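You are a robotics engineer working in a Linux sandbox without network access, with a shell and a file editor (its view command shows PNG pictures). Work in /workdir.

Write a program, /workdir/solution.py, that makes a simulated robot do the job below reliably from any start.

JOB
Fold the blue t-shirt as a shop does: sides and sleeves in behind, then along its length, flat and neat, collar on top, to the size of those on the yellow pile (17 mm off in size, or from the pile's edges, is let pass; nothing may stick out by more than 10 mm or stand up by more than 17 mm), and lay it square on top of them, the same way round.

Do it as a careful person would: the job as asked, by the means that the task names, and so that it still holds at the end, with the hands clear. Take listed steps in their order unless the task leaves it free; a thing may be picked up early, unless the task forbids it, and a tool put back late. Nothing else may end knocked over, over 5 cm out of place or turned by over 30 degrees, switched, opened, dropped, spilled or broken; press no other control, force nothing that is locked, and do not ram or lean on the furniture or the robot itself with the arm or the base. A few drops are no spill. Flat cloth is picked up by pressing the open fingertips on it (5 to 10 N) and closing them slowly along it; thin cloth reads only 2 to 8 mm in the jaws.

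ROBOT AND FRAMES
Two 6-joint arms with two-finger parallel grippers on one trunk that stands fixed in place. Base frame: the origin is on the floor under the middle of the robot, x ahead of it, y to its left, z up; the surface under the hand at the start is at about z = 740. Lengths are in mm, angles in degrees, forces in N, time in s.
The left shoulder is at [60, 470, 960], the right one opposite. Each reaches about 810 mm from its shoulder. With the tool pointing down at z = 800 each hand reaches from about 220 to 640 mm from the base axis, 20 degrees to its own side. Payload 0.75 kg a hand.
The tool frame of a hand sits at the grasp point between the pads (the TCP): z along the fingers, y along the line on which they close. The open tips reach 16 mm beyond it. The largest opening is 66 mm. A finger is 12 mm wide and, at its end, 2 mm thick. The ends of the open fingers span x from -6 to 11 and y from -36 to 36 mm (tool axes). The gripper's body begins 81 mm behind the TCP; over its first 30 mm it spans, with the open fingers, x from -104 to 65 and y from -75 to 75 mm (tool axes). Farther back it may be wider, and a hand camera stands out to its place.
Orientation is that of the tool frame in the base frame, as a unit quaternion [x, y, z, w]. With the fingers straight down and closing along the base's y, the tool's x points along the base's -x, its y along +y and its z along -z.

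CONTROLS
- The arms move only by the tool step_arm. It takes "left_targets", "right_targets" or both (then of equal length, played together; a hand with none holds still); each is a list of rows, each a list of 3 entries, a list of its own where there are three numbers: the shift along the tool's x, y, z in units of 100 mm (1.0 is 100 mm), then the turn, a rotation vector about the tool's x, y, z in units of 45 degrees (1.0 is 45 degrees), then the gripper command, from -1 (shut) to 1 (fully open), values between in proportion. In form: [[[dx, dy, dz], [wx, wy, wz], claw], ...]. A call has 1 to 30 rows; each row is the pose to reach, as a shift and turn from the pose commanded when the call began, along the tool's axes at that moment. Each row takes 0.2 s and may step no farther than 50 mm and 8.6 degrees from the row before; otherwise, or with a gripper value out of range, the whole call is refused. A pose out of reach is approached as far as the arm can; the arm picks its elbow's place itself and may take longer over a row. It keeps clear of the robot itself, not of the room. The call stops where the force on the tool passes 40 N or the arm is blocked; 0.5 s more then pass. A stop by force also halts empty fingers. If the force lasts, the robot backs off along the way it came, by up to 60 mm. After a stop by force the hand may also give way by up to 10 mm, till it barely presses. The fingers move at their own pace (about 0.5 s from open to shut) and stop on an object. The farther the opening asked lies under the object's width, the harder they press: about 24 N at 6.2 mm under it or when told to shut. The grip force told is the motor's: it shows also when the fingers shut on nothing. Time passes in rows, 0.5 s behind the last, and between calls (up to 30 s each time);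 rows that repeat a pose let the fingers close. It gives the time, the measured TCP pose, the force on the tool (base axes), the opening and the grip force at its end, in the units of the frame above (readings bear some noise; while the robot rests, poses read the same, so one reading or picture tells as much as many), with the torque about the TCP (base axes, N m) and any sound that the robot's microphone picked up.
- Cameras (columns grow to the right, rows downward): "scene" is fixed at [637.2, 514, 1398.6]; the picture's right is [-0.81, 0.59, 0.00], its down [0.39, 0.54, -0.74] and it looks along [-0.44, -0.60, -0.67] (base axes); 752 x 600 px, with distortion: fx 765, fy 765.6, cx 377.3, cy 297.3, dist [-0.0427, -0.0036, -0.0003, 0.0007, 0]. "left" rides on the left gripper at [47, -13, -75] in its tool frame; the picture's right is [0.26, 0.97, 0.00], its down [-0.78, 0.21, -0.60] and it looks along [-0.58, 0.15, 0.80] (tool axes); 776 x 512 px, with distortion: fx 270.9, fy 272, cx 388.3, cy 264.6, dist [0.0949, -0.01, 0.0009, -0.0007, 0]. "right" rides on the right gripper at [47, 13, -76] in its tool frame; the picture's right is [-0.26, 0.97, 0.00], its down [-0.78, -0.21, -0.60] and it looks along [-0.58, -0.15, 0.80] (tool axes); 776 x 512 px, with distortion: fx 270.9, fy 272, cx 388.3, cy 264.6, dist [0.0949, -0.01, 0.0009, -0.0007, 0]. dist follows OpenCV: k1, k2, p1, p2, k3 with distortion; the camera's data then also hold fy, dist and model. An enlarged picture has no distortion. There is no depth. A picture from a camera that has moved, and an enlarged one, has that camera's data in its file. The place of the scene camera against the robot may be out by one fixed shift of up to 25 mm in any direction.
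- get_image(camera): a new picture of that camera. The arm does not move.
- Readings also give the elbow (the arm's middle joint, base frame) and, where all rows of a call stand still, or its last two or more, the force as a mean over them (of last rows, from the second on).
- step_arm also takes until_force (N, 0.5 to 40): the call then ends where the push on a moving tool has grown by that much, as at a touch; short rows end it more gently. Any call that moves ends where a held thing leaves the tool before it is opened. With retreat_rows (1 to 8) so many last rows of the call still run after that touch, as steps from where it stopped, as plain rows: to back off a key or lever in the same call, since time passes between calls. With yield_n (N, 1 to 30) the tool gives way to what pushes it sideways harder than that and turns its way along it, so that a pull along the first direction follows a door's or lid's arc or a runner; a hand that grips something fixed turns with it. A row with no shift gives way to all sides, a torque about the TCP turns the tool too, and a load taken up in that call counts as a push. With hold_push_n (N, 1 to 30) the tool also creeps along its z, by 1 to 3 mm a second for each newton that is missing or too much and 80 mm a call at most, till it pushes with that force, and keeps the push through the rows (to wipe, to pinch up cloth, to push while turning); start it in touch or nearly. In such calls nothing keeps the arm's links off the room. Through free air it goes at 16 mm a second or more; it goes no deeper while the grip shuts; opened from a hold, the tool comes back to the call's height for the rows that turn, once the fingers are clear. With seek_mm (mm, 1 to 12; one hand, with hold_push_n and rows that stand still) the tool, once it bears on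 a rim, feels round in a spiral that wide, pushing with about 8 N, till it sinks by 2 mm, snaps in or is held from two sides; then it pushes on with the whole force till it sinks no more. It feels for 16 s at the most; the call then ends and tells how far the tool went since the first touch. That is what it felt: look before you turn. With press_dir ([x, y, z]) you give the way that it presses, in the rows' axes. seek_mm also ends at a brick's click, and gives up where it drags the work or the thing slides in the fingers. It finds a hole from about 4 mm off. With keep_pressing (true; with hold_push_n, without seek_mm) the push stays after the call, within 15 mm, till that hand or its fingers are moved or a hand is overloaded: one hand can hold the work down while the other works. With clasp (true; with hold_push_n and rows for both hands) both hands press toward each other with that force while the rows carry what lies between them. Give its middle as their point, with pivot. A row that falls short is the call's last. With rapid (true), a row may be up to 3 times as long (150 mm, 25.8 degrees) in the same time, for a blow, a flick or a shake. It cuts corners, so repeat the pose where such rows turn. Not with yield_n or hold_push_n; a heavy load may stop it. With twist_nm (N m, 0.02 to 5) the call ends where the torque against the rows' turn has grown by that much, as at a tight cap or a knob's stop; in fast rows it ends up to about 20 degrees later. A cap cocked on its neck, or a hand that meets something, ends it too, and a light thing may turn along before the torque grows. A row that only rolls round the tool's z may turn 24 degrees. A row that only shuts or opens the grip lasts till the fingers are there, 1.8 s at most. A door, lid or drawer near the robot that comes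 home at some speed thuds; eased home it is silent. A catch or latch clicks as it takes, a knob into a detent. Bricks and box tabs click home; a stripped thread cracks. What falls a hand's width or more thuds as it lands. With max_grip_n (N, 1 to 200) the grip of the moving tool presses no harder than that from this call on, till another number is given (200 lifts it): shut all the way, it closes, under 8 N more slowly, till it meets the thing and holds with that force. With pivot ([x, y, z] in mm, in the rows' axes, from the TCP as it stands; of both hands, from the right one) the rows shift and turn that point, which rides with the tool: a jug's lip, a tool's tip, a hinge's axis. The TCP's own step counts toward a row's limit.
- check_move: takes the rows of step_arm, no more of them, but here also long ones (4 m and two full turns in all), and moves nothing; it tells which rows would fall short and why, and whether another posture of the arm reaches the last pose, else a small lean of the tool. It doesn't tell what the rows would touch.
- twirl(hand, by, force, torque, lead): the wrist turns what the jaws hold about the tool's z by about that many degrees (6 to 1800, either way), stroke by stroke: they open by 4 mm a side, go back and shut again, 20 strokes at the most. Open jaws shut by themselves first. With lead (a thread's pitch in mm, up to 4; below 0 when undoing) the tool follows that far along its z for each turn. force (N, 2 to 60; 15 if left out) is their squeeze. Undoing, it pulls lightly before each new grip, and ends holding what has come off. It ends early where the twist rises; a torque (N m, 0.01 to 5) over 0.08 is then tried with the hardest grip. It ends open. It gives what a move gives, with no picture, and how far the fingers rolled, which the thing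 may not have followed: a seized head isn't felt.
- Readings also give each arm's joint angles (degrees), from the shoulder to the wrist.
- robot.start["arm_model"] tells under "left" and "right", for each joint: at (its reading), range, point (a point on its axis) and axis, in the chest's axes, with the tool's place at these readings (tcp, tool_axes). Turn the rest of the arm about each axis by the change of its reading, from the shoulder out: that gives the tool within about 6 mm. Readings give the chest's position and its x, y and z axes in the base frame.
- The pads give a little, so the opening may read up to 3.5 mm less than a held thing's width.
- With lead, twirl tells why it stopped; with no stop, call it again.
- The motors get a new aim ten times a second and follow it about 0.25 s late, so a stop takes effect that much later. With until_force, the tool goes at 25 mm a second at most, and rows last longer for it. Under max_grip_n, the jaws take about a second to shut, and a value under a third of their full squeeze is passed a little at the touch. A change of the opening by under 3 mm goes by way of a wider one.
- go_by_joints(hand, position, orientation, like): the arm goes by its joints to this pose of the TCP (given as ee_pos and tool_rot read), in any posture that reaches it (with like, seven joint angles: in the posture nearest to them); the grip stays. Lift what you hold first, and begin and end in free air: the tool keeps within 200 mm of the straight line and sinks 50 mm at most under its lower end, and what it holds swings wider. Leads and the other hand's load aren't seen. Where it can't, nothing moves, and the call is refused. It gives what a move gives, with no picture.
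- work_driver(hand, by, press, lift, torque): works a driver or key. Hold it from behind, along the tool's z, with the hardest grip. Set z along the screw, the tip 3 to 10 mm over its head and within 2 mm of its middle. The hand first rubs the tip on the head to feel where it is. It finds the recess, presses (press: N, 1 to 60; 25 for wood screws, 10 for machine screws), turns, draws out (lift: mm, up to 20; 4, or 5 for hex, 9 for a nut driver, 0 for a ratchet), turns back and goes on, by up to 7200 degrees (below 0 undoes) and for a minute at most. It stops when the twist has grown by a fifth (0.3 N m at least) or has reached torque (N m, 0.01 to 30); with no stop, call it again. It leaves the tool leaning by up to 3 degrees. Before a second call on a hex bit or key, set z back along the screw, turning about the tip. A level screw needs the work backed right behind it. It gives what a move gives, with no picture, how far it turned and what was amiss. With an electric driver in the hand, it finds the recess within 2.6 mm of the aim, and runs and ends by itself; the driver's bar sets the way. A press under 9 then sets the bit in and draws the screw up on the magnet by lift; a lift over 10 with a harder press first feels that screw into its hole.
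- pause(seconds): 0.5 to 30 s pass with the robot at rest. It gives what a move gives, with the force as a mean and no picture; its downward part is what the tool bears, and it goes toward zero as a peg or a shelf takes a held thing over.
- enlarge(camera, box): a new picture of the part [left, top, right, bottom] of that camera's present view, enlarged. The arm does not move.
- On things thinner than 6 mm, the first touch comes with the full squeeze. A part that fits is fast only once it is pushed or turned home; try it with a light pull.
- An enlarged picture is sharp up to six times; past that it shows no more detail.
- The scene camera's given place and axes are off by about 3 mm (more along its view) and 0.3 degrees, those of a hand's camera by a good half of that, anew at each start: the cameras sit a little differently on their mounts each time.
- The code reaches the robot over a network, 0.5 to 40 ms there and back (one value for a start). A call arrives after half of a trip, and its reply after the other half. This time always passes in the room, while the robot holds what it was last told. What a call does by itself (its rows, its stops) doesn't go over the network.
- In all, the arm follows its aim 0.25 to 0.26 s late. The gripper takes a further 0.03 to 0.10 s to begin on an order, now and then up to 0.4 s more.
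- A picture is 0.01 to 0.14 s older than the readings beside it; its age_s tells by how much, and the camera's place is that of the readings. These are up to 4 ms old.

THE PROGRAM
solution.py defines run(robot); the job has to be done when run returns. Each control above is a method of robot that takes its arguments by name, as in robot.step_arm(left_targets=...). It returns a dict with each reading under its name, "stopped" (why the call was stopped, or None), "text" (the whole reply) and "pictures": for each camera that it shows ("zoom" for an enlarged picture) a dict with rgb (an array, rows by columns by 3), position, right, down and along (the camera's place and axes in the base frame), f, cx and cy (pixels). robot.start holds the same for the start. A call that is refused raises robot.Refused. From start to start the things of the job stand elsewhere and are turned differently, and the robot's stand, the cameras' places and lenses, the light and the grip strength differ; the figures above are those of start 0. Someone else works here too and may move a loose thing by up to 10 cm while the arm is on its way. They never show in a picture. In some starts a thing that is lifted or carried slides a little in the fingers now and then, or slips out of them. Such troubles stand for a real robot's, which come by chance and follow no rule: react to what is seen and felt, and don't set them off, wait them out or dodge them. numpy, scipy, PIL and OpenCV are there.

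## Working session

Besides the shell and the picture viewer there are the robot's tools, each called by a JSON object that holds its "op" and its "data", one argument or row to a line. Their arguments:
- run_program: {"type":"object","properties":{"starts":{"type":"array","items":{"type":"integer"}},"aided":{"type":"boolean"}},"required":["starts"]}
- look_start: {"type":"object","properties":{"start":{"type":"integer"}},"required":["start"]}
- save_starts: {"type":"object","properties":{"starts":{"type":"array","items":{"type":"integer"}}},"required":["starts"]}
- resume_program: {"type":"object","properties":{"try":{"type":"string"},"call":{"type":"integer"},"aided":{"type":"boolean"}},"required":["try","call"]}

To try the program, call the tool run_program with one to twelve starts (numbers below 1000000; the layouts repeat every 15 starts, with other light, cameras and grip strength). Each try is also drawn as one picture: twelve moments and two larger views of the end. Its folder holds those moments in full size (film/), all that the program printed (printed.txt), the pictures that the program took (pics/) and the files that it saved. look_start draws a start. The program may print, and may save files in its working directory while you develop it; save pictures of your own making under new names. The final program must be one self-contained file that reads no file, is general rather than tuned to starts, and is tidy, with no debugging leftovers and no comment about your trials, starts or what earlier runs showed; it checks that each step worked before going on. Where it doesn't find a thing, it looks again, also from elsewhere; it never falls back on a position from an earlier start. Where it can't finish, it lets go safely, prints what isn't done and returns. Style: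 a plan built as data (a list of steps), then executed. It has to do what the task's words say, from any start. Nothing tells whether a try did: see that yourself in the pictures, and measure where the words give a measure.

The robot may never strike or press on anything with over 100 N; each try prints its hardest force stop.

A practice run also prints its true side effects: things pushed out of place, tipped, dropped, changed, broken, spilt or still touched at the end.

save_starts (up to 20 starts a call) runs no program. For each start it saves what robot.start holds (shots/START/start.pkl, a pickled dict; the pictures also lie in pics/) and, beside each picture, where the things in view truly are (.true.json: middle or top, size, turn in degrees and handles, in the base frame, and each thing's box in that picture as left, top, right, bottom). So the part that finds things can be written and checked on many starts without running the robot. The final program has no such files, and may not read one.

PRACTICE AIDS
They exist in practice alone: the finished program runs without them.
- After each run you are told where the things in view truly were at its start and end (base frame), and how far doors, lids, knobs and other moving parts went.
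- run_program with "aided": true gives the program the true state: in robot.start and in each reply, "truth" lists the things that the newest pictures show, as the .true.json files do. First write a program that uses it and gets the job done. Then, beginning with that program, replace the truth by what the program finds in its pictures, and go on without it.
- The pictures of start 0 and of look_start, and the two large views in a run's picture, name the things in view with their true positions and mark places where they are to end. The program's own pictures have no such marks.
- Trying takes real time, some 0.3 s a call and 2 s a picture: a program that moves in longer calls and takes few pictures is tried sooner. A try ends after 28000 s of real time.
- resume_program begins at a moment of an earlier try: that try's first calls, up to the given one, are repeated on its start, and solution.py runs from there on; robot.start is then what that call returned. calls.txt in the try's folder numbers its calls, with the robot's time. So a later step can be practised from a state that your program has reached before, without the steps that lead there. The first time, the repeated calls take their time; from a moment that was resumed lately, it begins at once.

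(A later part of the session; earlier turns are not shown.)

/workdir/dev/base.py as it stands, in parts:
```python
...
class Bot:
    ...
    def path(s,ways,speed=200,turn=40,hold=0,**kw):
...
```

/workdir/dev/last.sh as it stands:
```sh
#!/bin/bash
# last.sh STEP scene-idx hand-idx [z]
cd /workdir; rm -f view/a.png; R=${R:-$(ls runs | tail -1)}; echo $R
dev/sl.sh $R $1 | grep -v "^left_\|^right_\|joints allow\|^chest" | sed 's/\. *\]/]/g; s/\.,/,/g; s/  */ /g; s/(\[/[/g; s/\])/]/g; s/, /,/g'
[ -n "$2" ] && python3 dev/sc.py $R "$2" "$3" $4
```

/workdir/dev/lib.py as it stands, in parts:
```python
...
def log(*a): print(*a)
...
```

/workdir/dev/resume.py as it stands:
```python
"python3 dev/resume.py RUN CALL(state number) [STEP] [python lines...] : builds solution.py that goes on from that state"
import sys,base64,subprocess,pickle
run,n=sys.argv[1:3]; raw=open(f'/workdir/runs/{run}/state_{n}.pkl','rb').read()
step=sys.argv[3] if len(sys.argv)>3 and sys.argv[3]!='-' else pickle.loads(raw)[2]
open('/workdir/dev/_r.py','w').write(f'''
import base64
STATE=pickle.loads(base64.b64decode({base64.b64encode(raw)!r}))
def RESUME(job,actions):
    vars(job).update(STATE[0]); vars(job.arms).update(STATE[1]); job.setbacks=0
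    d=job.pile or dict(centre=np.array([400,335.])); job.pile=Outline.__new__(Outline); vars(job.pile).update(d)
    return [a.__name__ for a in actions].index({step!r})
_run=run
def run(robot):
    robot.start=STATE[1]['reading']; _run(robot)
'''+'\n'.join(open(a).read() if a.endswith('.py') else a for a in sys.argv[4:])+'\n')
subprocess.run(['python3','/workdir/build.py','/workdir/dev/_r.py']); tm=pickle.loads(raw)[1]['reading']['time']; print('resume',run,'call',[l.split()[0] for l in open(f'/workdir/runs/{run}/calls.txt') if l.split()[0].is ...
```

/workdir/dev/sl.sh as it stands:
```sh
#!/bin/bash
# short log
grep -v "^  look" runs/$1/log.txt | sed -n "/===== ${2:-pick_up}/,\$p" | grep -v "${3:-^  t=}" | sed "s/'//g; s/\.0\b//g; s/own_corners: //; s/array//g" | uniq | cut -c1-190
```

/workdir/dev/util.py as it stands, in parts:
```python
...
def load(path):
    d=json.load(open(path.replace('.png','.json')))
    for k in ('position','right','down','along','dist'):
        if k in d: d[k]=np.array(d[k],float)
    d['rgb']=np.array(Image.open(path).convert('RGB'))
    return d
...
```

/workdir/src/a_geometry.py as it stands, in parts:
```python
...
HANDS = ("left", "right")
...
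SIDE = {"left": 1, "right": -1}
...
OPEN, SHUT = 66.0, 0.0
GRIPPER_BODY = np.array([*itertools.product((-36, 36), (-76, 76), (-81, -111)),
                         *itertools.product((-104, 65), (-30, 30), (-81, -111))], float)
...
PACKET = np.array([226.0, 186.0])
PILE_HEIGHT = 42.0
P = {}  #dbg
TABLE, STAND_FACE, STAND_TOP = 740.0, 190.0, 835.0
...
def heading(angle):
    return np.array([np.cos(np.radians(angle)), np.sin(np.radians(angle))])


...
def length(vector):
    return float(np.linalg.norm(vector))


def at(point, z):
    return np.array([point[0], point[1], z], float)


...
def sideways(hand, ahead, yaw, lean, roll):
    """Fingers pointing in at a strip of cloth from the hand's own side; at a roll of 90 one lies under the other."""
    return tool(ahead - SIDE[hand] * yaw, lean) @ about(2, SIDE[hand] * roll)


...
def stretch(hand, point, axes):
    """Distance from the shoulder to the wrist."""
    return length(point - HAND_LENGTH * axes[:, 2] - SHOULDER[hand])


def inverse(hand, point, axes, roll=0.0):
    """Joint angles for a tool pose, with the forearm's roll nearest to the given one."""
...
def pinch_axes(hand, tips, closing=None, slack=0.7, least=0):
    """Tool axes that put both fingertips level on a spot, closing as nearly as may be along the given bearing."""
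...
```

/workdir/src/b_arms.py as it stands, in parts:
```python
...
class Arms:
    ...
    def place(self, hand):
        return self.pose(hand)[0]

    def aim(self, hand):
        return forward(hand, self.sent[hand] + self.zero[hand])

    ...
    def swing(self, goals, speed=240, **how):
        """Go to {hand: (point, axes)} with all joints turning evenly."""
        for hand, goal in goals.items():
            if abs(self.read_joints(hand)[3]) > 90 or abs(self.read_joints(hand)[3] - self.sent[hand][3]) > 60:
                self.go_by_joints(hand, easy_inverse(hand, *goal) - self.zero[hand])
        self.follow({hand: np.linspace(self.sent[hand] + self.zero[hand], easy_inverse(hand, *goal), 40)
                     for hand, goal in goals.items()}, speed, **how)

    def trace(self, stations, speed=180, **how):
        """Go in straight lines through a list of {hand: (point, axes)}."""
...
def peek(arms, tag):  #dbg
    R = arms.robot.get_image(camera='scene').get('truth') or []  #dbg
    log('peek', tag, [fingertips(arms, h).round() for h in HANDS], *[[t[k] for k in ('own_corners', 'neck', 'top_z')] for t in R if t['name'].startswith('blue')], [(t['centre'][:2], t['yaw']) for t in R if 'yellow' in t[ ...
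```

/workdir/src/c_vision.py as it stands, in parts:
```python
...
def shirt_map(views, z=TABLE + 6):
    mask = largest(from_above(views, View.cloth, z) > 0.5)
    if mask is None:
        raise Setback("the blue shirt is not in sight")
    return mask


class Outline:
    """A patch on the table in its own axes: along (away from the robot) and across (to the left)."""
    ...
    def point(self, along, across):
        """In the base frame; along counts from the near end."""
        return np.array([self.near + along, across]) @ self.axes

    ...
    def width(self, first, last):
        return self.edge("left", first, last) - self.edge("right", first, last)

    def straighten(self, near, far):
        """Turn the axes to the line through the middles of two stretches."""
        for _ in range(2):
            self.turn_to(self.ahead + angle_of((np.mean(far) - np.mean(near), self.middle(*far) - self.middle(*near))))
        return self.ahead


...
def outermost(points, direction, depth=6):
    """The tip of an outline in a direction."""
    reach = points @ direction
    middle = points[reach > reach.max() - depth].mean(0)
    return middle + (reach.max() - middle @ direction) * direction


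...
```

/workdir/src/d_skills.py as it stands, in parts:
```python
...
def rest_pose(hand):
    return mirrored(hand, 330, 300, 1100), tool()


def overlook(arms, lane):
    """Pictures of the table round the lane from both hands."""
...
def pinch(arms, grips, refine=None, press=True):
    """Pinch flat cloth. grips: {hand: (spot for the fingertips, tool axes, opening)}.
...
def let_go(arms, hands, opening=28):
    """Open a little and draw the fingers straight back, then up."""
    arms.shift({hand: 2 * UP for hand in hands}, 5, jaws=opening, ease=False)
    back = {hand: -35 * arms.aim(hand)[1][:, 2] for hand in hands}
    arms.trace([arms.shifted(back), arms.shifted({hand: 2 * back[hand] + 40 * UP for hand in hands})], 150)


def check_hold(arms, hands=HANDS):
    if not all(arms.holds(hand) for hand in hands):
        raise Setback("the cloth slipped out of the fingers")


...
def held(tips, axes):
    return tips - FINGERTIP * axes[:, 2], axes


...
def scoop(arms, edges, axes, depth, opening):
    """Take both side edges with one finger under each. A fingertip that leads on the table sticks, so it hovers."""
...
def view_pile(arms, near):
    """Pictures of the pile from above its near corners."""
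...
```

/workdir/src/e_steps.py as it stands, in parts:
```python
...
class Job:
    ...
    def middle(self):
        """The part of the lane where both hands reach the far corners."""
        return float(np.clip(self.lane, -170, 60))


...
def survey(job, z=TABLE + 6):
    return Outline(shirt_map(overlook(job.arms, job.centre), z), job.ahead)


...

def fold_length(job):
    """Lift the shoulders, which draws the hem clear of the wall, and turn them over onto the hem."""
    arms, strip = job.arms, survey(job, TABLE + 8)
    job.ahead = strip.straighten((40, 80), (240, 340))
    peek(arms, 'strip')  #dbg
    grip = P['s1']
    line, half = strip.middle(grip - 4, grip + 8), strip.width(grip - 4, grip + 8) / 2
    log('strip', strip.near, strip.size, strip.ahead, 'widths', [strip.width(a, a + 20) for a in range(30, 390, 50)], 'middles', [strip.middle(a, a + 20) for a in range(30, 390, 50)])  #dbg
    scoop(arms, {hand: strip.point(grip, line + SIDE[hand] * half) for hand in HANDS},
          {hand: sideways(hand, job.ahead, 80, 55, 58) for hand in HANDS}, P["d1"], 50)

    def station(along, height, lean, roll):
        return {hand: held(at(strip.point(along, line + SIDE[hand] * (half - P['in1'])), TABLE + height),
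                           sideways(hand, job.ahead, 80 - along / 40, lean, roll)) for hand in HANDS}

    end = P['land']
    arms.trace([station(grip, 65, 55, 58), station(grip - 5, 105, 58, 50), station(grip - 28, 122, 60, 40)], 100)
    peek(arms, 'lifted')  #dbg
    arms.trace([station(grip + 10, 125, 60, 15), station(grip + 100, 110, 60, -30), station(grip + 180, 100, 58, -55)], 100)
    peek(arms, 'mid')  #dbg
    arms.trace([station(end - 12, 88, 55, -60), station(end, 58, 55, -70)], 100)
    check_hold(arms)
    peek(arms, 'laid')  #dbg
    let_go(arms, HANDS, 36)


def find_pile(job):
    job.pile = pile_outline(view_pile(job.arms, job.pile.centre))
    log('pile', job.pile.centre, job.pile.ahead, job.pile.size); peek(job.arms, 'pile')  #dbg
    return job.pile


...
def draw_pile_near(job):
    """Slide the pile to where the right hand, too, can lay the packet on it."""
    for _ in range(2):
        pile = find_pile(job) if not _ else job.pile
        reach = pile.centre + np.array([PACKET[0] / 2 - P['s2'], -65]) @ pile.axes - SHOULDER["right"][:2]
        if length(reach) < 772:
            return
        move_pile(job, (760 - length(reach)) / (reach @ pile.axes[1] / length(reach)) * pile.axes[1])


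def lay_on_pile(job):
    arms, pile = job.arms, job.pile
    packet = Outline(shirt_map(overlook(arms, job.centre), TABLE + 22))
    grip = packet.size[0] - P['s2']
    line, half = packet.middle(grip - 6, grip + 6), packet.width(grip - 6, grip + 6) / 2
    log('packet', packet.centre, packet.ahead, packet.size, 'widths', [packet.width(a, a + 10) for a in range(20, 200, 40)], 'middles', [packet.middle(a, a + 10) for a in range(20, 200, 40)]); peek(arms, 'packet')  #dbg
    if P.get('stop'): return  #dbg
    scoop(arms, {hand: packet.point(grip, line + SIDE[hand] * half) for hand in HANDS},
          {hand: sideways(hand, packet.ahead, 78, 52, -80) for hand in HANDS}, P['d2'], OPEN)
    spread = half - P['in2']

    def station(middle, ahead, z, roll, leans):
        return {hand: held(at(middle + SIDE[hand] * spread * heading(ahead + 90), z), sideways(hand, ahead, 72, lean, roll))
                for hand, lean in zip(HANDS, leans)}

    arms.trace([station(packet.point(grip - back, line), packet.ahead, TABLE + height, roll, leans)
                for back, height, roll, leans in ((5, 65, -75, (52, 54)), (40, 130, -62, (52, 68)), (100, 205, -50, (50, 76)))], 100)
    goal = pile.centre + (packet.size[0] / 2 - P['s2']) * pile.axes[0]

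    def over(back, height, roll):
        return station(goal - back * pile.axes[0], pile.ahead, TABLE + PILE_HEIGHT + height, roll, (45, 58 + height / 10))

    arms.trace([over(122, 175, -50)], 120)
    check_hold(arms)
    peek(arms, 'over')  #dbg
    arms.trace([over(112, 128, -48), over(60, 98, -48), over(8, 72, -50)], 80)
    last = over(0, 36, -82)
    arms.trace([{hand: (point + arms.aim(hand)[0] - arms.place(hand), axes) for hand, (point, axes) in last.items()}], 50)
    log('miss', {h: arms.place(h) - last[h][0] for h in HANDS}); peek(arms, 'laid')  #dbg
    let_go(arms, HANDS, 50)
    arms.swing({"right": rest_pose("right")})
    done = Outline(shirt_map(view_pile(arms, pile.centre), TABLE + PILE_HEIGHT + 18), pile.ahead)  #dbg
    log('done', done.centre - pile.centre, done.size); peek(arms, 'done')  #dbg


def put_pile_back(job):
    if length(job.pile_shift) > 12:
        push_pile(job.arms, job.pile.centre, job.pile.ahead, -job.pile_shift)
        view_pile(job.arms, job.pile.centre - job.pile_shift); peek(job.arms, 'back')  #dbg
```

View /workdir/view/a.png

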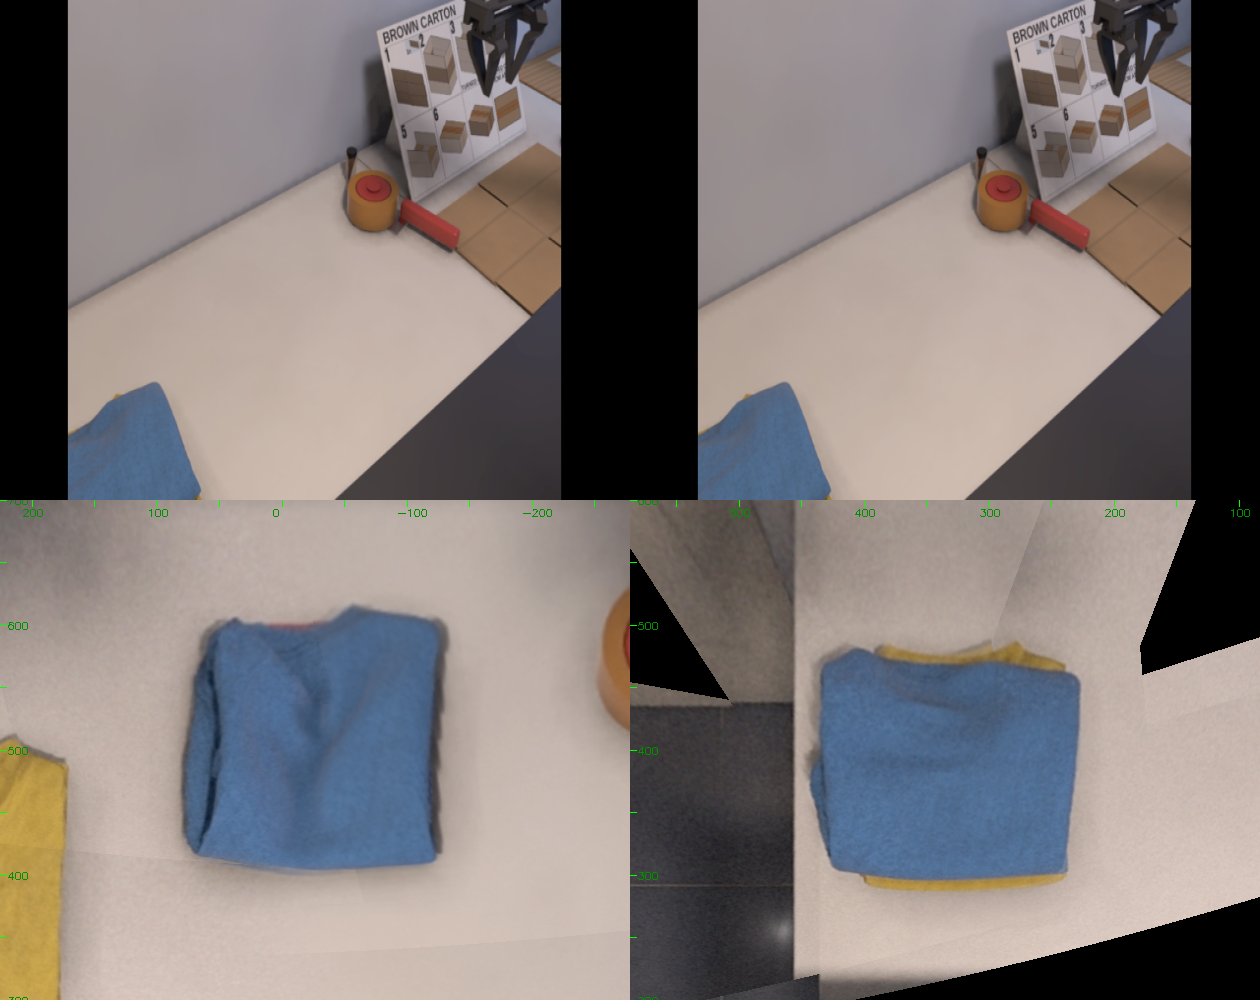

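```bash
cd /workdir; cp -r src old/src_0230; python3 - <<'E'
s=open('src/e_steps.py').read()
a=s.index('def fold_length('); b=s.index('def find_pile')
s=s[:a]+'''def fold_length(job):
    """Turn the hem over onto the shoulders, so that it ends a little short of the collar."""
    arms, strip = job.arms, survey(job, TABLE + 14)
    job.ahead = strip.straighten((40, 80), (240, 320))
    peek(arms, 'strip')  #dbg
    grip = strip.size[0] - P['s1']
    line, half = strip.middle(grip - 4, grip + 8), strip.width(grip - 4, grip + 8) / 2
    log('strip', strip.near, strip.size, strip.ahead, 'widths', [strip.width(a, a + 20) for a in range(30, 390, 50)], 'middles', [strip.middle(a, a + 20) for a in range(30, 390, 50)])  #dbg
    scoop(arms, {hand: strip.point(grip, line + SIDE[hand] * half) for hand in HANDS},
          {hand: sideways(hand, job.ahead, 74, 52, -62) for hand in HANDS}, P["d1"], 56)
    end, line = P['short'] + P['s1'], strip.middle(40, 200)

    def station(part, height, roll):
        along = grip + part * (end - grip)
        return {hand: held(at(strip.point(along, line + SIDE[hand] * (half - P['in1'])), TABLE + height),
                           sideways(hand, job.ahead, 74 + 6 * part, 54, roll)) for hand in HANDS}

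    arms.trace([station(0.01, 60, -60), station(0.15, 115, -40), station(0.45, 150, 0)], 100)
    peek(arms, 'mid')  #dbg
    arms.trace([station(0.75, 130, 30), station(0.95, 85, 50), station(1, 52, 70)], 100)
    check_hold(arms)
    peek(arms, 'laid')  #dbg
    let_go(arms, HANDS, 36)


'''+s[b:]
a=s.index('def lay_on_pile('); b=s.index('def put_pile_back')
s=s[:a]+'''def lay_on_pile(job):
    """Take the packet by its open end, let it hang, and lay it down the other way up."""
    arms, pile = job.arms, job.pile
    packet = Outline(shirt_map(overlook(arms, job.centre), TABLE + 12))
    grip = P['s2']
    line, half = packet.middle(grip - 6, grip + 6), packet.width(grip - 6, grip + 6) / 2
    log('packet', packet.centre, packet.ahead, packet.size, 'widths', [packet.width(a, a + 10) for a in range(20, 200, 40)], 'middles', [packet.middle(a, a + 10) for a in range(20, 200, 40)]); peek(arms, 'packet')  #dbg
    if P.get('stop'): return  #dbg
    scoop(arms, {hand: packet.point(grip, line + SIDE[hand] * half) for hand in HANDS},
          {hand: sideways(hand, packet.ahead, 82, 52, 70) for hand in HANDS}, P['d2'], OPEN)
    spread = half - P['in2']

    def station(middle, ahead, z, roll, leans):
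        return {hand: held(at(middle + SIDE[hand] * spread * heading(ahead + 90), z), sideways(hand, ahead, 76, lean, roll))
                for hand, lean in zip(HANDS, leans)}

    arms.trace([station(packet.point(grip + on, line), packet.ahead, TABLE + height, roll, leans)
                for on, height, roll, leans in ((5, 65, 65, (52, 54)), (40, 130, 45, (52, 66)), (100, 235, 15, (50, 76)))], 100)
    peek(arms, 'hung')  #dbg
    goal = pile.centre + (PACKET[0] / 2 - 2 - grip) * pile.axes[0]

    def over(back, height, roll):
        return station(goal - back * pile.axes[0], pile.ahead, TABLE + PILE_HEIGHT + height, roll, (45, 58 + height / 10))

    arms.trace([over(*P['path'][0])], 120)
    check_hold(arms)
    peek(arms, 'over')  #dbg
    arms.trace([over(*stop) for stop in P['path'][1:-1]], 80)
    peek(arms, 'low')  #dbg
    last = over(*P['path'][-1])
    arms.trace([{hand: (point + arms.aim(hand)[0] - arms.place(hand), axes) for hand, (point, axes) in last.items()}], 50)
    log('miss', {h: arms.place(h) - last[h][0] for h in HANDS}); peek(arms, 'laid')  #dbg
    let_go(arms, HANDS, 50)
    arms.swing({"right": rest_pose("right")})
    done = Outline(shirt_map(view_pile(arms, pile.centre), TABLE + PILE_HEIGHT + 18), pile.ahead)  #dbg
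    log('done', done.centre - pile.centre, done.size); peek(arms, 'done')  #dbg


'''+s[b:]
s=s.replace("""        pile = find_pile(job) if not _ else job.pile
""","""        if not _: job.arms.swing({"right": rest_pose("right")})
        pile = find_pile(job) if not _ else job.pile
""")
open('src/e_steps.py','w').write(s)
s=open('src/b_arms.py').read()
s=s.replace("""*[[t[k] for k in ('own_corners', 'neck', 'top_z')] for t in R""","""*[[t.get(k) for k in ('own_corners', 'neck', 'top_z', 'size')] for t in R""")
open('src/b_arms.py','w').write(s)
E
cat > dev/p.py <<'E'
P.update(lay=[(212,385),(300,350),(450,225),(580,95),(655,8)])
P.update(dx=-15, fold=dict(left=98,right=100), end=dict(left=30,right=16), s1=45, d1=12, in1=16, short=36, s2=62, d2=14, in2=22)
P.update(path=[(140,200,10),(132,150,5),(80,125,-5),(20,75,-20),(0,38,-80)])
STOP_AT=('put_pile_back',)
E
cat > dev/chk.py <<'E'
import sys; sys.path.insert(0,'/workdir/dev')
from lib import *
for h in HANDS:
  for x,y,z,yaw,lean,roll in [(610,65,765,74,52,-62),(450,65,890,77,54,0),(320,65,790,80,54,70),(300,80,765,82,52,70),(400,70,975,76,50 if h=='left' else 76,15)]:
    p,a=held(np.array([x,SIDE[h]*y-10,z]),sideways(h,0,yaw,lean,roll)); b=p+GRIPPER_BODY@a.T
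    print(h,x,inverse(h,p,a).round(),round(stretch(h,p,a)),b[:,0].min().round(),b[:,0].max().round(),b[:,2].min().round())
E
python3 dev/chk.py; python3 dev/resume.py 061_start7 62 - dev/p.py; python3 -c "
import json,glob
t=json.load(open(sorted(glob.glob('/workdir/shots/7/pics/*scene*.true.json'))[0])); t=t if isinstance(t,list) else t.get('things',t); print([x for x in t if 'shirt' in x['name']])"
```

```text
left 610 [-27.  64.  53. -63.  41.  27.] 566 513.0 695.0 759.0
left 450 [-35.  27. 100. -80.  33. 106.] 432 348.0 511.0 894.0
left 320 [-47.  31. 124.  51. -35.  45.] 337 197.0 377.0 779.0
left 300 [-47.  33. 127.  49. -37.  51.] 323 180.0 361.0 759.0
left 400 [-40.  12. 104. -55.  34.  90.] 419 299.0 460.0 983.0
right 610 [ 25.  62.  57.  65.  41. -32.] 557 513.0 695.0 759.0
right 450 [  33.   25.  103.   81.   35. -108.] 421 348.0 511.0 894.0
right 320 [ 44.  29. 127. -52. -37. -47.] 323 197.0 377.0 779.0
right 300 [ 44.  32. 130. -50. -39. -52.] 309 180.0 361.0 759.0
right 400 [ 33.  14. 121. -64. -48.  27.] 351 291.0 457.0 930.0
resume 061_start7 call ['169'] fold_length
[{'name': 'blue t-shirt', 'centre': [423.0, 50.0, 768.0], 'corners': [[359.0, 127.0, 783.0], [362.0, -67.0, 744.0], [517.0, -25.0, 757.0], [453.0, 167.0, 755.0]], 'top_z': 819.0, 'own_corners': [[493.0, 16.0, 742.0], [396.0, 16.0, 741.0], [459.0, 129.0, 741.0], [460.0, 83.0, 777.0]], 'lies_open': 0.22, 'neck': [447.0, 87.0, 769.0], 'box': [208, 340, 433, 490]}, {'name': 'folded yellow t-shirt', 'centre': [399.0, 338.0, 771.0], 'size': [189.0, 229.0, 21.0], 'yaw': -90.0, 'tilt': 0, 'foot_top_z': [761.0, 782.0], 'box': [-5, 468, 194, 603]}, {'name': 'folded yellow t-shirt', 'centre': [409.0, 341.0, 750.0], 'size': [189.0, 229.0, 21.0], 'yaw': -93.0, 'tilt': 0, 'foot_top_z': [738.0, 762.0]}]
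```

{"op": "resume_program", "data": {
  "try": "061_start7",
  "call": 169,
  "aided": true
}}

```text
start 7: the program ran to its end; ended at 408 s after 75 calls; force stops 0; side effects: tee pile was pushed out of place; picture: runs/064_start7/film.png
truly, at the start (base frame, mm): blue t-shirt middle [423.0, 50.0, 768.0], its own corners (two of the hem, then the upper outer ends) [[493.0, 16.0, 742.0], [396.0, 16.0, 741.0], [459.0, 129.0, 741.0], [460.0, 83.0, 777.0]], the middle of its top edge [447.0, 87.0, 769.0], 22% lying open; folded yellow t-shirt middle [399.0, 338.0, 771.0], turned -90.0 degrees; folded yellow t-shirt middle [409.0, 341.0, 750.0], turned -93.0 degrees; red tape gun middle [539.0, -306.0, 769.0], turned 10.0 degrees
truly, at the end (base frame, mm): blue t-shirt middle [369.0, 238.0, 799.0], its own corners (two of the hem, then the upper outer ends) [[503.0, 222.0, 813.0], [494.0, 331.0, 786.0], [274.0, 210.0, 747.0], [389.0, 244.0, 786.0]], the middle of its top edge [369.0, 159.0, 814.0], 29% lying open; folded yellow t-shirt middle [385.0, 250.0, 771.0], turned -79.0 degrees; brown carton left wall middle [345.0, -455.0, 749.0], turned to 2.0 degrees (shut 90.0, open 0.0); brown carton left bottom flap middle [255.0, -455.0, 749.0], turned to 0.0 degrees (shut 90.0, open 0.0); folded yellow t-shirt middle [409.0, 258.0, 750.0], turned -96.0 degrees; brown carton left top flap middle [435.0, -455.0, 749.0], turned to 0.0 degrees (shut 90.0, open 0.0); red tape gun middle [539.0, -306.0, 769.0], turned 10.0 degrees; brown carton middle [345.0, -490.0, 742.0], turned -90.0 degrees; brown carton front bottom flap middle [251.0, -490.0, 742.0], turned to 0.0 degrees (shut 90.0, open 0.0); brown carton front top flap middle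 [439.0, -490.0, 742.0], turned to 0.0 degrees (shut 90.0, open 0.0)
truly, parts that move: brown carton left top flap turns from 90 (shut) to 0 (open) degrees: 0 at the start, 0 to 0 on the way, 0 at the end; light switch rocker turns from -7 (shut) to 7 (open) degrees: 7 at the start, 7 to 7 on the way, 7 at the end; brown carton front top flap turns from 90 (shut) to 0 (open) degrees: 0 at the start, 0 to 0 on the way, 0 at the end; brown carton left wall turns from 90 (shut) to 0 (open) degrees: 2 at the start, 2 to 2 on the way, 2 at the end; brown carton left bottom flap turns from 90 (shut) to 0 (open) degrees: 0 at the start, 0 to 0 on the way, 0 at the end; brown carton front bottom flap turns from 90 (shut) to 0 (open) degrees: 0 at the start, 0 to 0 on the way, 0 at the end; door lever turns from 0 (shut) to 40 (open) degrees: -0 at the start, -0 to -0 on the way, -0 at the end
```

```bash
cd /workdir; dev/last.sh fold_length "[1,2,3,6,8,9,10,11,12,13]" "[[8,9,10,11]]" 760 | grep -v truth
```

```text
064_start7
===== fold_length call 1 t 288.4
peek strip [[ 295,136,1150],[ 295,-200,1157]] [[[609,-26,767],[611,20,777],[370,63,753],[340,-51,765]],[253,-4,742],793,None] []
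strip 237.6 [417.1 194.2] -1.5 widths [188.2,189.9,185.9,187.9,185.9,179,161.2,121] middles [-10.6,-10.3,-11.1,-10.8,-10.5,-10.6,-13.2,-19]
scoop {left: ([ 5.3,-10.4,3.1],(2.9),1.3),right: ([ 4.4,10.8,5.8],(1.4),2.6)}
peek scooped [[607,15,764],[603,-71,766]] [[[613,-19,765],[611,10,777],[370,63,753],[340,-51,765]],[253,-4,742],793,None] [[399,338],-90)]
widths [4.6,3.7]
peek mid [[479,38,867],[477,-84,869]] [[[453,-38,858],[480,32,870],[371,63,754],[340,-51,765]],[253,-4,742],894,None] [[399,338],-90)]
peek laid [[323,40,787],[318,-78,789]] [[[289,-43,770],[323,34,789],[370,63,752],[334,-50,755]],[253,-4,742],814,None] [[399,338],-90)]
===== draw_pile_near call 25 t 322.8
pile [395.3 334.2] -1.1 [217.4 181.6]
peek pile [[ 333,379,1119],[ 329,-299,1074]] [[[271,-39,747],[291,44,759],[370,64,752],[336,-48,755]],[253,-4,742],801,None] [[399,338],-90)]
pushed [393.4 354.2 750.9] [395.6 349.2]
pile [396.8 255.3] -2.3 [216.9 183.1]
peek pile [[ 328,377,1119],[ 330,-299,1076]] [[[271,-39,747],[291,44,759],[370,64,752],[336,-48,755]],[253,-4,742],801,None] [[401,259],-92)]
===== lay_on_pile call 43 t 349.1
packet [344.9 -13.6] -2.8 [217.5 206.3] widths [182.2,194.3,200.2,198.5,192.3] middles [-1.7,0.1,5.1,2.3,-0.7]
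peek packet [[ 295,134,1153],[ 295,-201,1154]] [[[271,-39,747],[291,44,759],[370,64,752],[336,-48,755]],[253,-4,742],801,None] [[401,259],-92)]
scoop {left: ([ 3.2,-10.2,15],(0),3.1),right: ([ 2.2,12.3,6.8],(3.6),1.2)}
peek scooped [[320,52,781],[311,-82,772]] [[[271,-38,746],[291,39,763],[370,63,753],[336,-48,755]],[253,-4,742],801,None] [[387,247],-78)]
widths [3.7,6.6]
peek hung [[394,54,951],[389,-95,957]] [[[369,-38,980],[376,33,956],[320,-5,747],[408,-27,891]],[343,-111,871],995,None] [[385,250],-79)]
peek over [[308,332,977],[302,182,966]] [[[283,235,994],[290,309,981],[268,207,754],[317,252,902]],[266,157,882],1006,None] [[385,250],-79)]
peek low [[423,331,851],[416,178,839]] [[[429,233,872],[418,304,863],[271,207,748],[375,244,788]],[334,159,816],875,None] [[385,250],-79)]
miss {left: [ 1. ,-1.1,0.5],right: [2.2,0.4,3.4]}
peek laid [[450,327,820],[445,178,822]] [[[503,209,822],[474,309,829],[274,211,747],[390,244,787]],[371,156,818],853,None] [[385,250],-79)]
done [-18.7 -13.6] [255.9 221.7]
peek done [[ 330,297,1117],[ 333,-298,1079]] [[[503,222,813],[494,331,786],[274,210,747],[389,244,786]],[369,159,814],852,None] [[385,250],-79)]
===== put_pile_back call 76 t 407.9
```

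View /workdir/view/a.png

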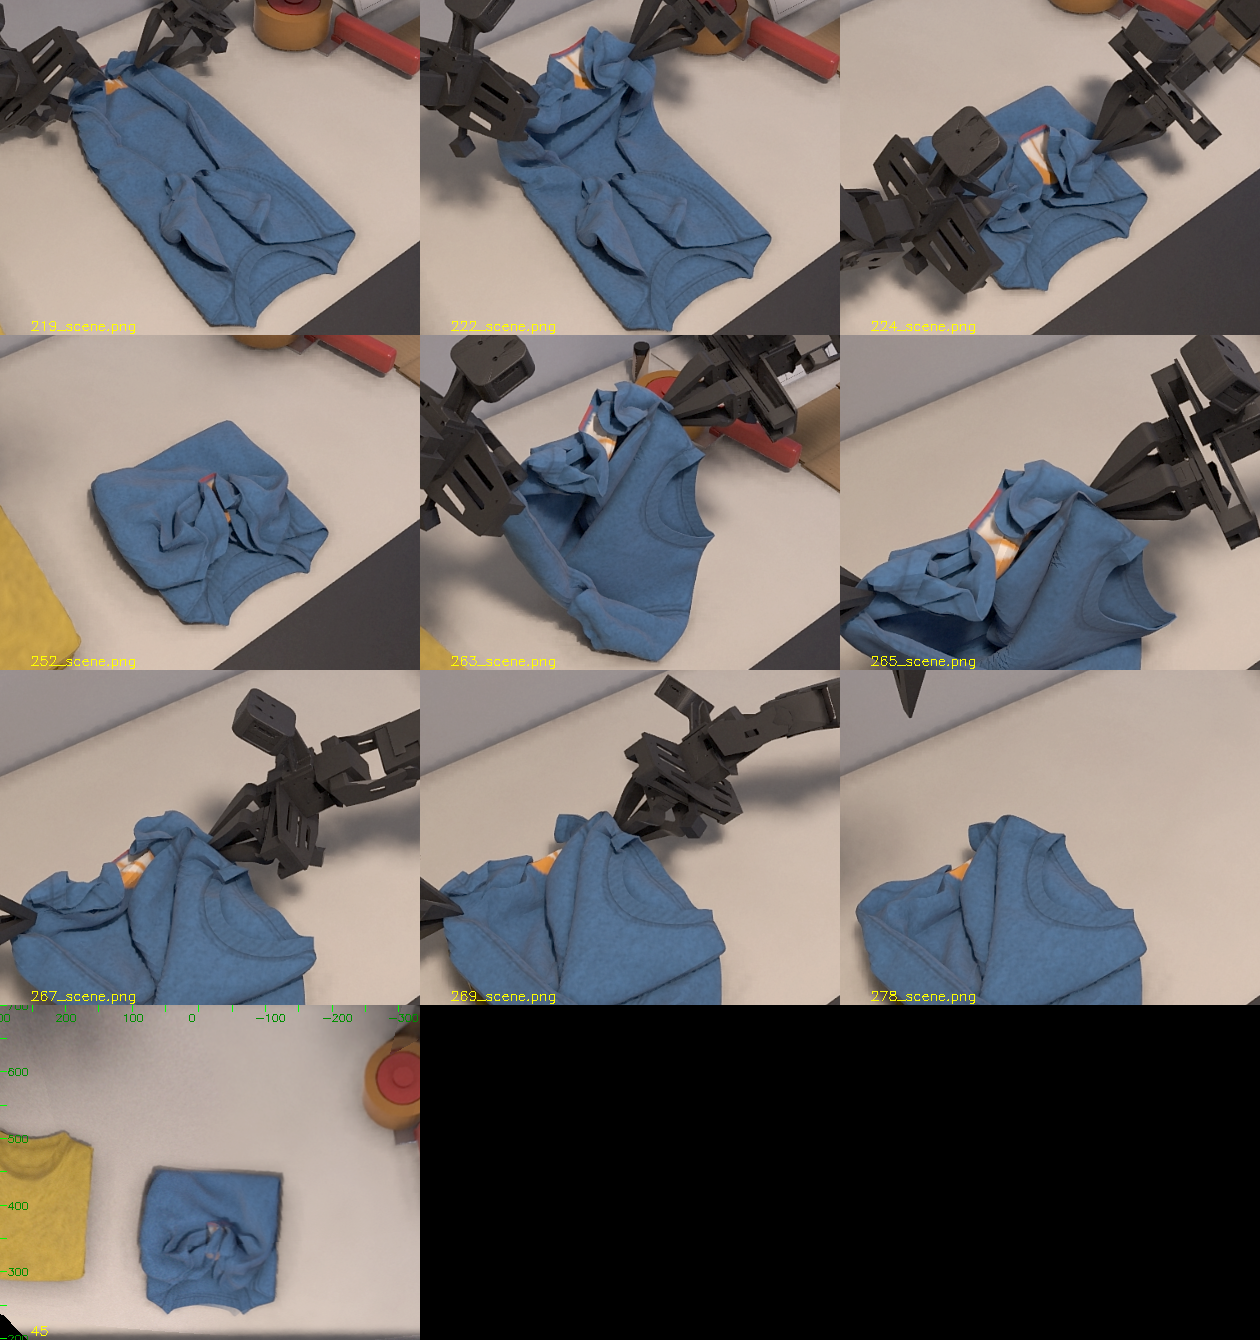

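```bash
cd /workdir; python3 - <<'E'
s=open('src/e_steps.py').read()
a=s.index("    grip = strip.size[0] - P['s1']"); b=s.index('def find_pile')
s=s[:a]+'''    log('strip', strip.near, strip.size, strip.ahead, 'widths', [strip.width(a, a + 20) for a in range(30, 390, 50)], 'middles', [strip.middle(a, a + 20) for a in range(30, 390, 50)])  #dbg
    outward = {hand: job.ahead + 50 * SIDE[hand] for hand in HANDS}
    spots = {hand: at(outermost(strip.points, heading(outward[hand])) - P['in0'] * heading(outward[hand]), TABLE) for hand in HANDS}
    log('spots', spots)  #dbg
    pinch(arms, {hand: (spots[hand], pinch_axes(hand, spots[hand], outward[hand], least=36), 50) for hand in HANDS})
    log('widths', [arms.reading[h + '_width'] for h in HANDS]); peek(arms, 'pinched')  #dbg
    check_hold(arms)
    start, end = (spots["left"] + spots["right"])[:2] / 2, strip.point(P['short'], strip.middle(40, 200))
    half = length(spots["left"] - spots["right"]) / 2 + P['out']

    def station(part, height):
        middle = start + part * (end - start)
        return {hand: held(at(middle + SIDE[hand] * half * strip.axes[1], TABLE + height),
                           sideways(hand, job.ahead, 45 + 45 * part, 45, 0)) for hand in HANDS}

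    arms.trace([station(0.02, 45), station(0.15, 115), station(0.45, 155)], 100)
    peek(arms, 'mid')  #dbg
    arms.trace([station(0.75, 130), station(0.95, 70), station(1, 38)], 100)
    check_hold(arms)
    peek(arms, 'laid')  #dbg
    let_go(arms, HANDS, 36)


'''+s[b:]
s=s.replace("sideways(hand, packet.ahead, 82, 52, 70)","sideways(hand, packet.ahead, 86, P['lean2'], 76)")
s=s.replace("((5, 65, 65, (52, 54)),","((5, 60, 70, (42, 48)),")
open('src/e_steps.py','w').write(s)
s=open('src/b_arms.py').read()
s=s.replace("""'top_z', 'size')""","""'top_z', 'corners')""")
open('src/b_arms.py','w').write(s)
E
cat > dev/p.py <<'E'
P.update(lay=[(212,385),(300,350),(450,225),(580,95),(655,8)])
P.update(dx=-15, fold=dict(left=98,right=100), end=dict(left=30,right=16), in0=16, out=2, short=46, s2=60, d2=8, in2=22, lean2=36)
P.update(path=[(140,200,10),(132,150,5),(80,125,-5),(20,75,-20),(0,38,-80)])
STOP_AT=('put_pile_back',)
E
python3 dev/resume.py 061_start7 62 - dev/p.py
```

```text
resume 061_start7 call ['169'] fold_length
```

{"op": "resume_program", "data": {
  "try": "061_start7",
  "call": 169,
  "aided": true
}}

```text
start 7: the program ran to its end; ended at 404 s after 72 calls; force stops 0; side effects: tee pile was pushed out of place; picture: runs/065_start7/film.png
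truly, at the start (base frame, mm): blue t-shirt middle [423.0, 50.0, 768.0], its own corners (two of the hem, then the upper outer ends) [[493.0, 16.0, 742.0], [396.0, 16.0, 741.0], [459.0, 129.0, 741.0], [460.0, 83.0, 777.0]], the middle of its top edge [447.0, 87.0, 769.0], 22% lying open; folded yellow t-shirt middle [399.0, 338.0, 771.0], turned -90.0 degrees; folded yellow t-shirt middle [409.0, 341.0, 750.0], turned -93.0 degrees; red tape gun middle [539.0, -306.0, 769.0], turned 10.0 degrees
truly, at the end (base frame, mm): blue t-shirt middle [372.0, 244.0, 793.0], its own corners (two of the hem, then the upper outer ends) [[519.0, 177.0, 804.0], [505.0, 362.0, 772.0], [274.0, 270.0, 741.0], [380.0, 259.0, 786.0]], the middle of its top edge [360.0, 165.0, 819.0], 35% lying open; folded yellow t-shirt middle [404.0, 259.0, 771.0], turned -90.0 degrees; brown carton left wall middle [345.0, -455.0, 749.0], turned to 2.0 degrees (shut 90.0, open 0.0); brown carton left bottom flap middle [255.0, -455.0, 749.0], turned to 0.0 degrees (shut 90.0, open 0.0); folded yellow t-shirt middle [414.0, 261.0, 750.0], turned -92.0 degrees; brown carton left top flap middle [435.0, -455.0, 749.0], turned to 0.0 degrees (shut 90.0, open 0.0); red tape gun middle [539.0, -306.0, 769.0], turned 10.0 degrees; brown carton middle [345.0, -490.0, 742.0], turned -90.0 degrees; brown carton front bottom flap middle [251.0, -490.0, 742.0], turned to 0.0 degrees (shut 90.0, open 0.0); brown carton front top flap middle [439.0, -490.0, 742.0], turned to 0.0 degrees (shut 90.0, open 0.0)
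truly, parts that move: brown carton left top flap turns from 90 (shut) to 0 (open) degrees: 0 at the start, 0 to 0 on the way, 0 at the end; light switch rocker turns from -7 (shut) to 7 (open) degrees: 7 at the start, 7 to 7 on the way, 7 at the end; brown carton front top flap turns from 90 (shut) to 0 (open) degrees: 0 at the start, 0 to 0 on the way, 0 at the end; brown carton left wall turns from 90 (shut) to 0 (open) degrees: 2 at the start, 2 to 2 on the way, 2 at the end; brown carton left bottom flap turns from 90 (shut) to 0 (open) degrees: 0 at the start, 0 to 0 on the way, 0 at the end; brown carton front bottom flap turns from 90 (shut) to 0 (open) degrees: 0 at the start, 0 to 0 on the way, 0 at the end; door lever turns from 0 (shut) to 40 (open) degrees: -0 at the start, -0 to -0 on the way, -0 at the end
```

```bash
cd /workdir; dev/last.sh fold_length "[1,2,3,6,8,9,10,11]" "[[-2,-1]]" 805 | grep -v truth
```

```text
065_start7
===== fold_length call 1 t 288.4
peek strip [[ 295,137,1151],[ 293,-200,1157]] [[[609,-26,767],[611,20,777],[370,63,753],[340,-51,765]],[253,-4,742],793,[[263,83,750],[258,-105,746],[65
strip 237.5 [417.3 194.3] -1.5 widths [188.2,190.2,186,188.1,185.9,178.3,161,122] middles [-10.1,-9.7,-10.5,-10.1,-9.8,-10.2,-11.4,-16.6]
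spots {left: [612.7,23.5,740],right: [629.4,-75.7,740]}
pinch miss {left: [ 2.6,-2.8,6.9],right: [ 1.1,1.3,12.1]}
widths [7.5,4.9]
peek pinched [[617,20,747],[629,-69,753]] [[[627,-43,764],[616,18,785],[371,63,754],[343,-50,765]],[255,-6,742],794,[[263,81,750],[262,-106,748],[666,-
peek mid [[465,30,873],[465,-74,877]] [[[453,-54,886],[466,28,910],[371,63,753],[343,-50,765]],[255,-6,742],913,[[263,81,750],[262,-107,747],[493,-101,
peek laid [[286,37,775],[284,-71,775]] [[[266,-62,781],[286,35,810],[367,65,752],[336,-50,759]],[254,-6,742],814,[[263,81,750],[261,-106,746],[435,-109
===== draw_pile_near call 21 t 324
pile [395. 334] 0 [216. 182]
peek pile [[ 332,379,1119],[ 330,-298,1073]] [[[237,-61,754],[228,70,746],[367,64,753],[337,-51,759]],[254,-6,742],785,[[235,78,746],[261,-106,747],[436
pushed [398.5 353.2 754.4] [395. 345.7]
pile [399.5 254.2] 0.7 [217.7 183.6]
peek pile [[ 326,376,1119],[ 330,-299,1075]] [[[237,-61,754],[228,70,746],[367,64,753],[337,-51,759]],[254,-6,742],785,[[235,78,746],[261,-106,747],[436
===== lay_on_pile call 37 t 350.8
packet [334.8 -9.6] -0.8 [221.8 212.1] widths [162,208,204,198,188.1] middles [6.6,-3.8,-7.2,-9.6,-12.1]
peek packet [[ 295,134,1148],[ 296,-200,1155]] [[[237,-61,754],[228,70,746],[367,64,753],[337,-51,759]],[254,-6,742],785,[[235,78,746],[261,-106,747],[4
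scoop {left: ([ 2.7,-6.9,-3.2],(3.4),0.8),right: ([3.4,9.1,3.3],(5.3),1.2)}
peek scooped [[299,63,755],[298,-79,762]] [[[236,-64,750],[228,70,745],[367,64,753],[337,-51,759]],[254,-6,742],785,[[235,78,745],[263,-105,747],[436,-
widths [4.8,8.7]
peek hung [[376,70,955],[374,-89,956]] [[[373,-65,1020],[338,41,973],[316,35,743],[401,-8,878]],[337,-96,875],1020,[[292,62,748],[319,-110,823],[418,-1
peek over [[308,330,978],[306,170,966]] [[[309,187,1030],[275,295,995],[274,267,742],[329,259,893]],[267,163,884],1030,[[261,337,800],[249,151,831],[345,
peek low [[423,337,851],[422,172,840]] [[[463,187,888],[416,297,876],[272,270,741],[369,260,786]],[341,161,818],891,[[251,329,749],[298,147,788],[468,16
miss {left: [0.4,0.5,0.3],right: [ 0.1,2.3,-2]}
peek laid [[450,336,820],[451,176,818]] [[[514,175,831],[505,330,819],[274,270,741],[380,259,786]],[363,165,820],847,[[256,321,753],[241,205,744],[512,1
done [-29.2 -2.6] [287.3 216.2]
peek done [[ 331,295,1115],[ 331,-298,1077]] [[[519,177,804],[505,362,772],[274,270,741],[380,259,786]],[360,165,819],842,[[254,322,749],[241,205,743],[
===== put_pile_back call 73 t 403.4
```

View /workdir/view/a.png

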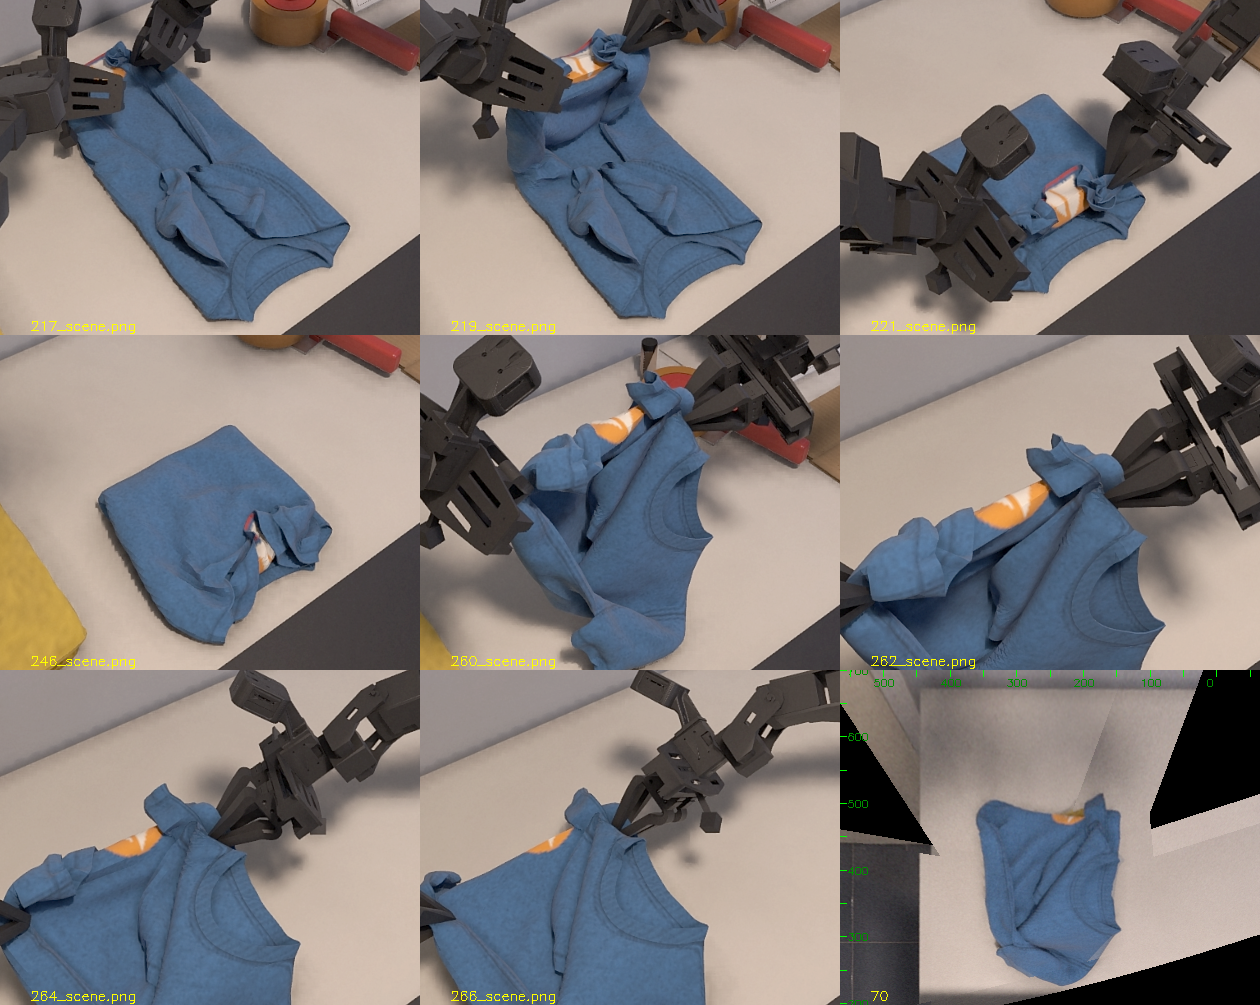

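```bash
cd /workdir; cp -r src old/src_Y; cp old/src_0230/e_steps.py src/e_steps.py; python3 - <<'E'
s=open('src/e_steps.py').read()
a=s.index('def lay_on_pile('); b=s.index('def put_pile_back')
s=s[:a]+'''def lay_on_pile(job):
    """Take the packet by its fold, let it hang, and lay it down collar first."""
    arms, pile = job.arms, job.pile
    packet = Outline(shirt_map(overlook(arms, job.centre), TABLE + 18))
    grip = P['s2']
    line, half = packet.middle(grip - 6, grip + 6), packet.width(grip - 6, grip + 6) / 2
    log('packet', packet.centre, packet.ahead, packet.size, 'widths', [packet.width(a, a + 10) for a in range(20, 200, 40)], 'middles', [packet.middle(a, a + 10) for a in range(20, 200, 40)]); peek(arms, 'packet')  #dbg
    if P.get('stop'): return  #dbg
    scoop(arms, {hand: packet.point(grip, line + SIDE[hand] * half) for hand in HANDS},
          {hand: sideways(hand, packet.ahead, 80, P['lean2'], 76) for hand in HANDS}, P['d2'], OPEN)
    spread = half - P['in2']

    def station(middle, ahead, z, roll, leans, yaw=76):
        return {hand: held(at(middle + SIDE[hand] * spread * heading(ahead + 90), z), sideways(hand, ahead, yaw, lean, roll))
                for hand, lean in zip(HANDS, leans)}

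    arms.trace([station(packet.point(grip + on, line), packet.ahead, TABLE + height, roll, leans)
                for on, height, roll, leans in ((5, 60, 70, (46, 50)), (35, 135, 45, (52, 66)), (90, 205, 15, (52, 78)), (100, 270, 0, (52, 84)))], 100)
    peek(arms, 'hung')  #dbg
    goal = pile.centre - (PACKET[0] / 2 - 2 - grip) * pile.axes[0]

    def over(on, height, roll):
        return station(goal + on * pile.axes[0], pile.ahead, TABLE + PILE_HEIGHT + height, roll, (50, 50 + height / 6), 76 - height / 14)

    arms.trace([over(*P['path'][0])], 120)
    check_hold(arms)
    peek(arms, 'over')  #dbg
    arms.trace([over(*stop) for stop in P['path'][1:3]], 80)
    peek(arms, 'touch')  #dbg
    arms.trace([over(*stop) for stop in P['path'][3:-1]], 80)
    peek(arms, 'low')  #dbg
    last = over(*P['path'][-1])
    arms.trace([{hand: (point + arms.aim(hand)[0] - arms.place(hand), axes) for hand, (point, axes) in last.items()}], 50)
    log('miss', {h: arms.place(h) - last[h][0] for h in HANDS}); peek(arms, 'laid')  #dbg
    let_go(arms, HANDS, 50)
    arms.swing({"right": rest_pose("right")})
    done = Outline(shirt_map(view_pile(arms, pile.centre), TABLE + PILE_HEIGHT + 18), pile.ahead)  #dbg
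    log('done', done.centre - pile.centre, done.size); peek(arms, 'done')  #dbg


'''+s[b:]
open('src/e_steps.py','w').write(s)
s=open('src/b_arms.py').read()
s=s.replace("""*[[t.get(k) for k in ('own_corners', 'neck', 'top_z', 'corners')] for t in R""","""*[[t.get(k) for k in ('own_corners', 'neck', 'top_z')] for t in R""")
open('src/b_arms.py','w').write(s)
E
cat > dev/p.py <<'E'
P.update(lay=[(212,385),(300,350),(450,225),(580,95),(655,8)])
P.update(dx=-15, fold=dict(left=98,right=100), end=dict(left=30,right=16), s1=36, d1=12, in1=7, land=358, s2=30, d2=12, in2=24, lean2=42)
P.update(path=[(175,235,0),(175,200,0),(150,175,10),(80,135,35),(15,70,60),(0,30,78)])
STOP_AT=('put_pile_back',)
E
python3 dev/resume.py 063_start7 41 - dev/p.py; head -3 runs/063_start7/calls.txt
```

```text
resume 063_start7 call ['207', '208', '209'] lay_on_pile
1 0.8 s go_by_joints
2 1.5 s go_by_joints
3 3.6 s step_arm
```

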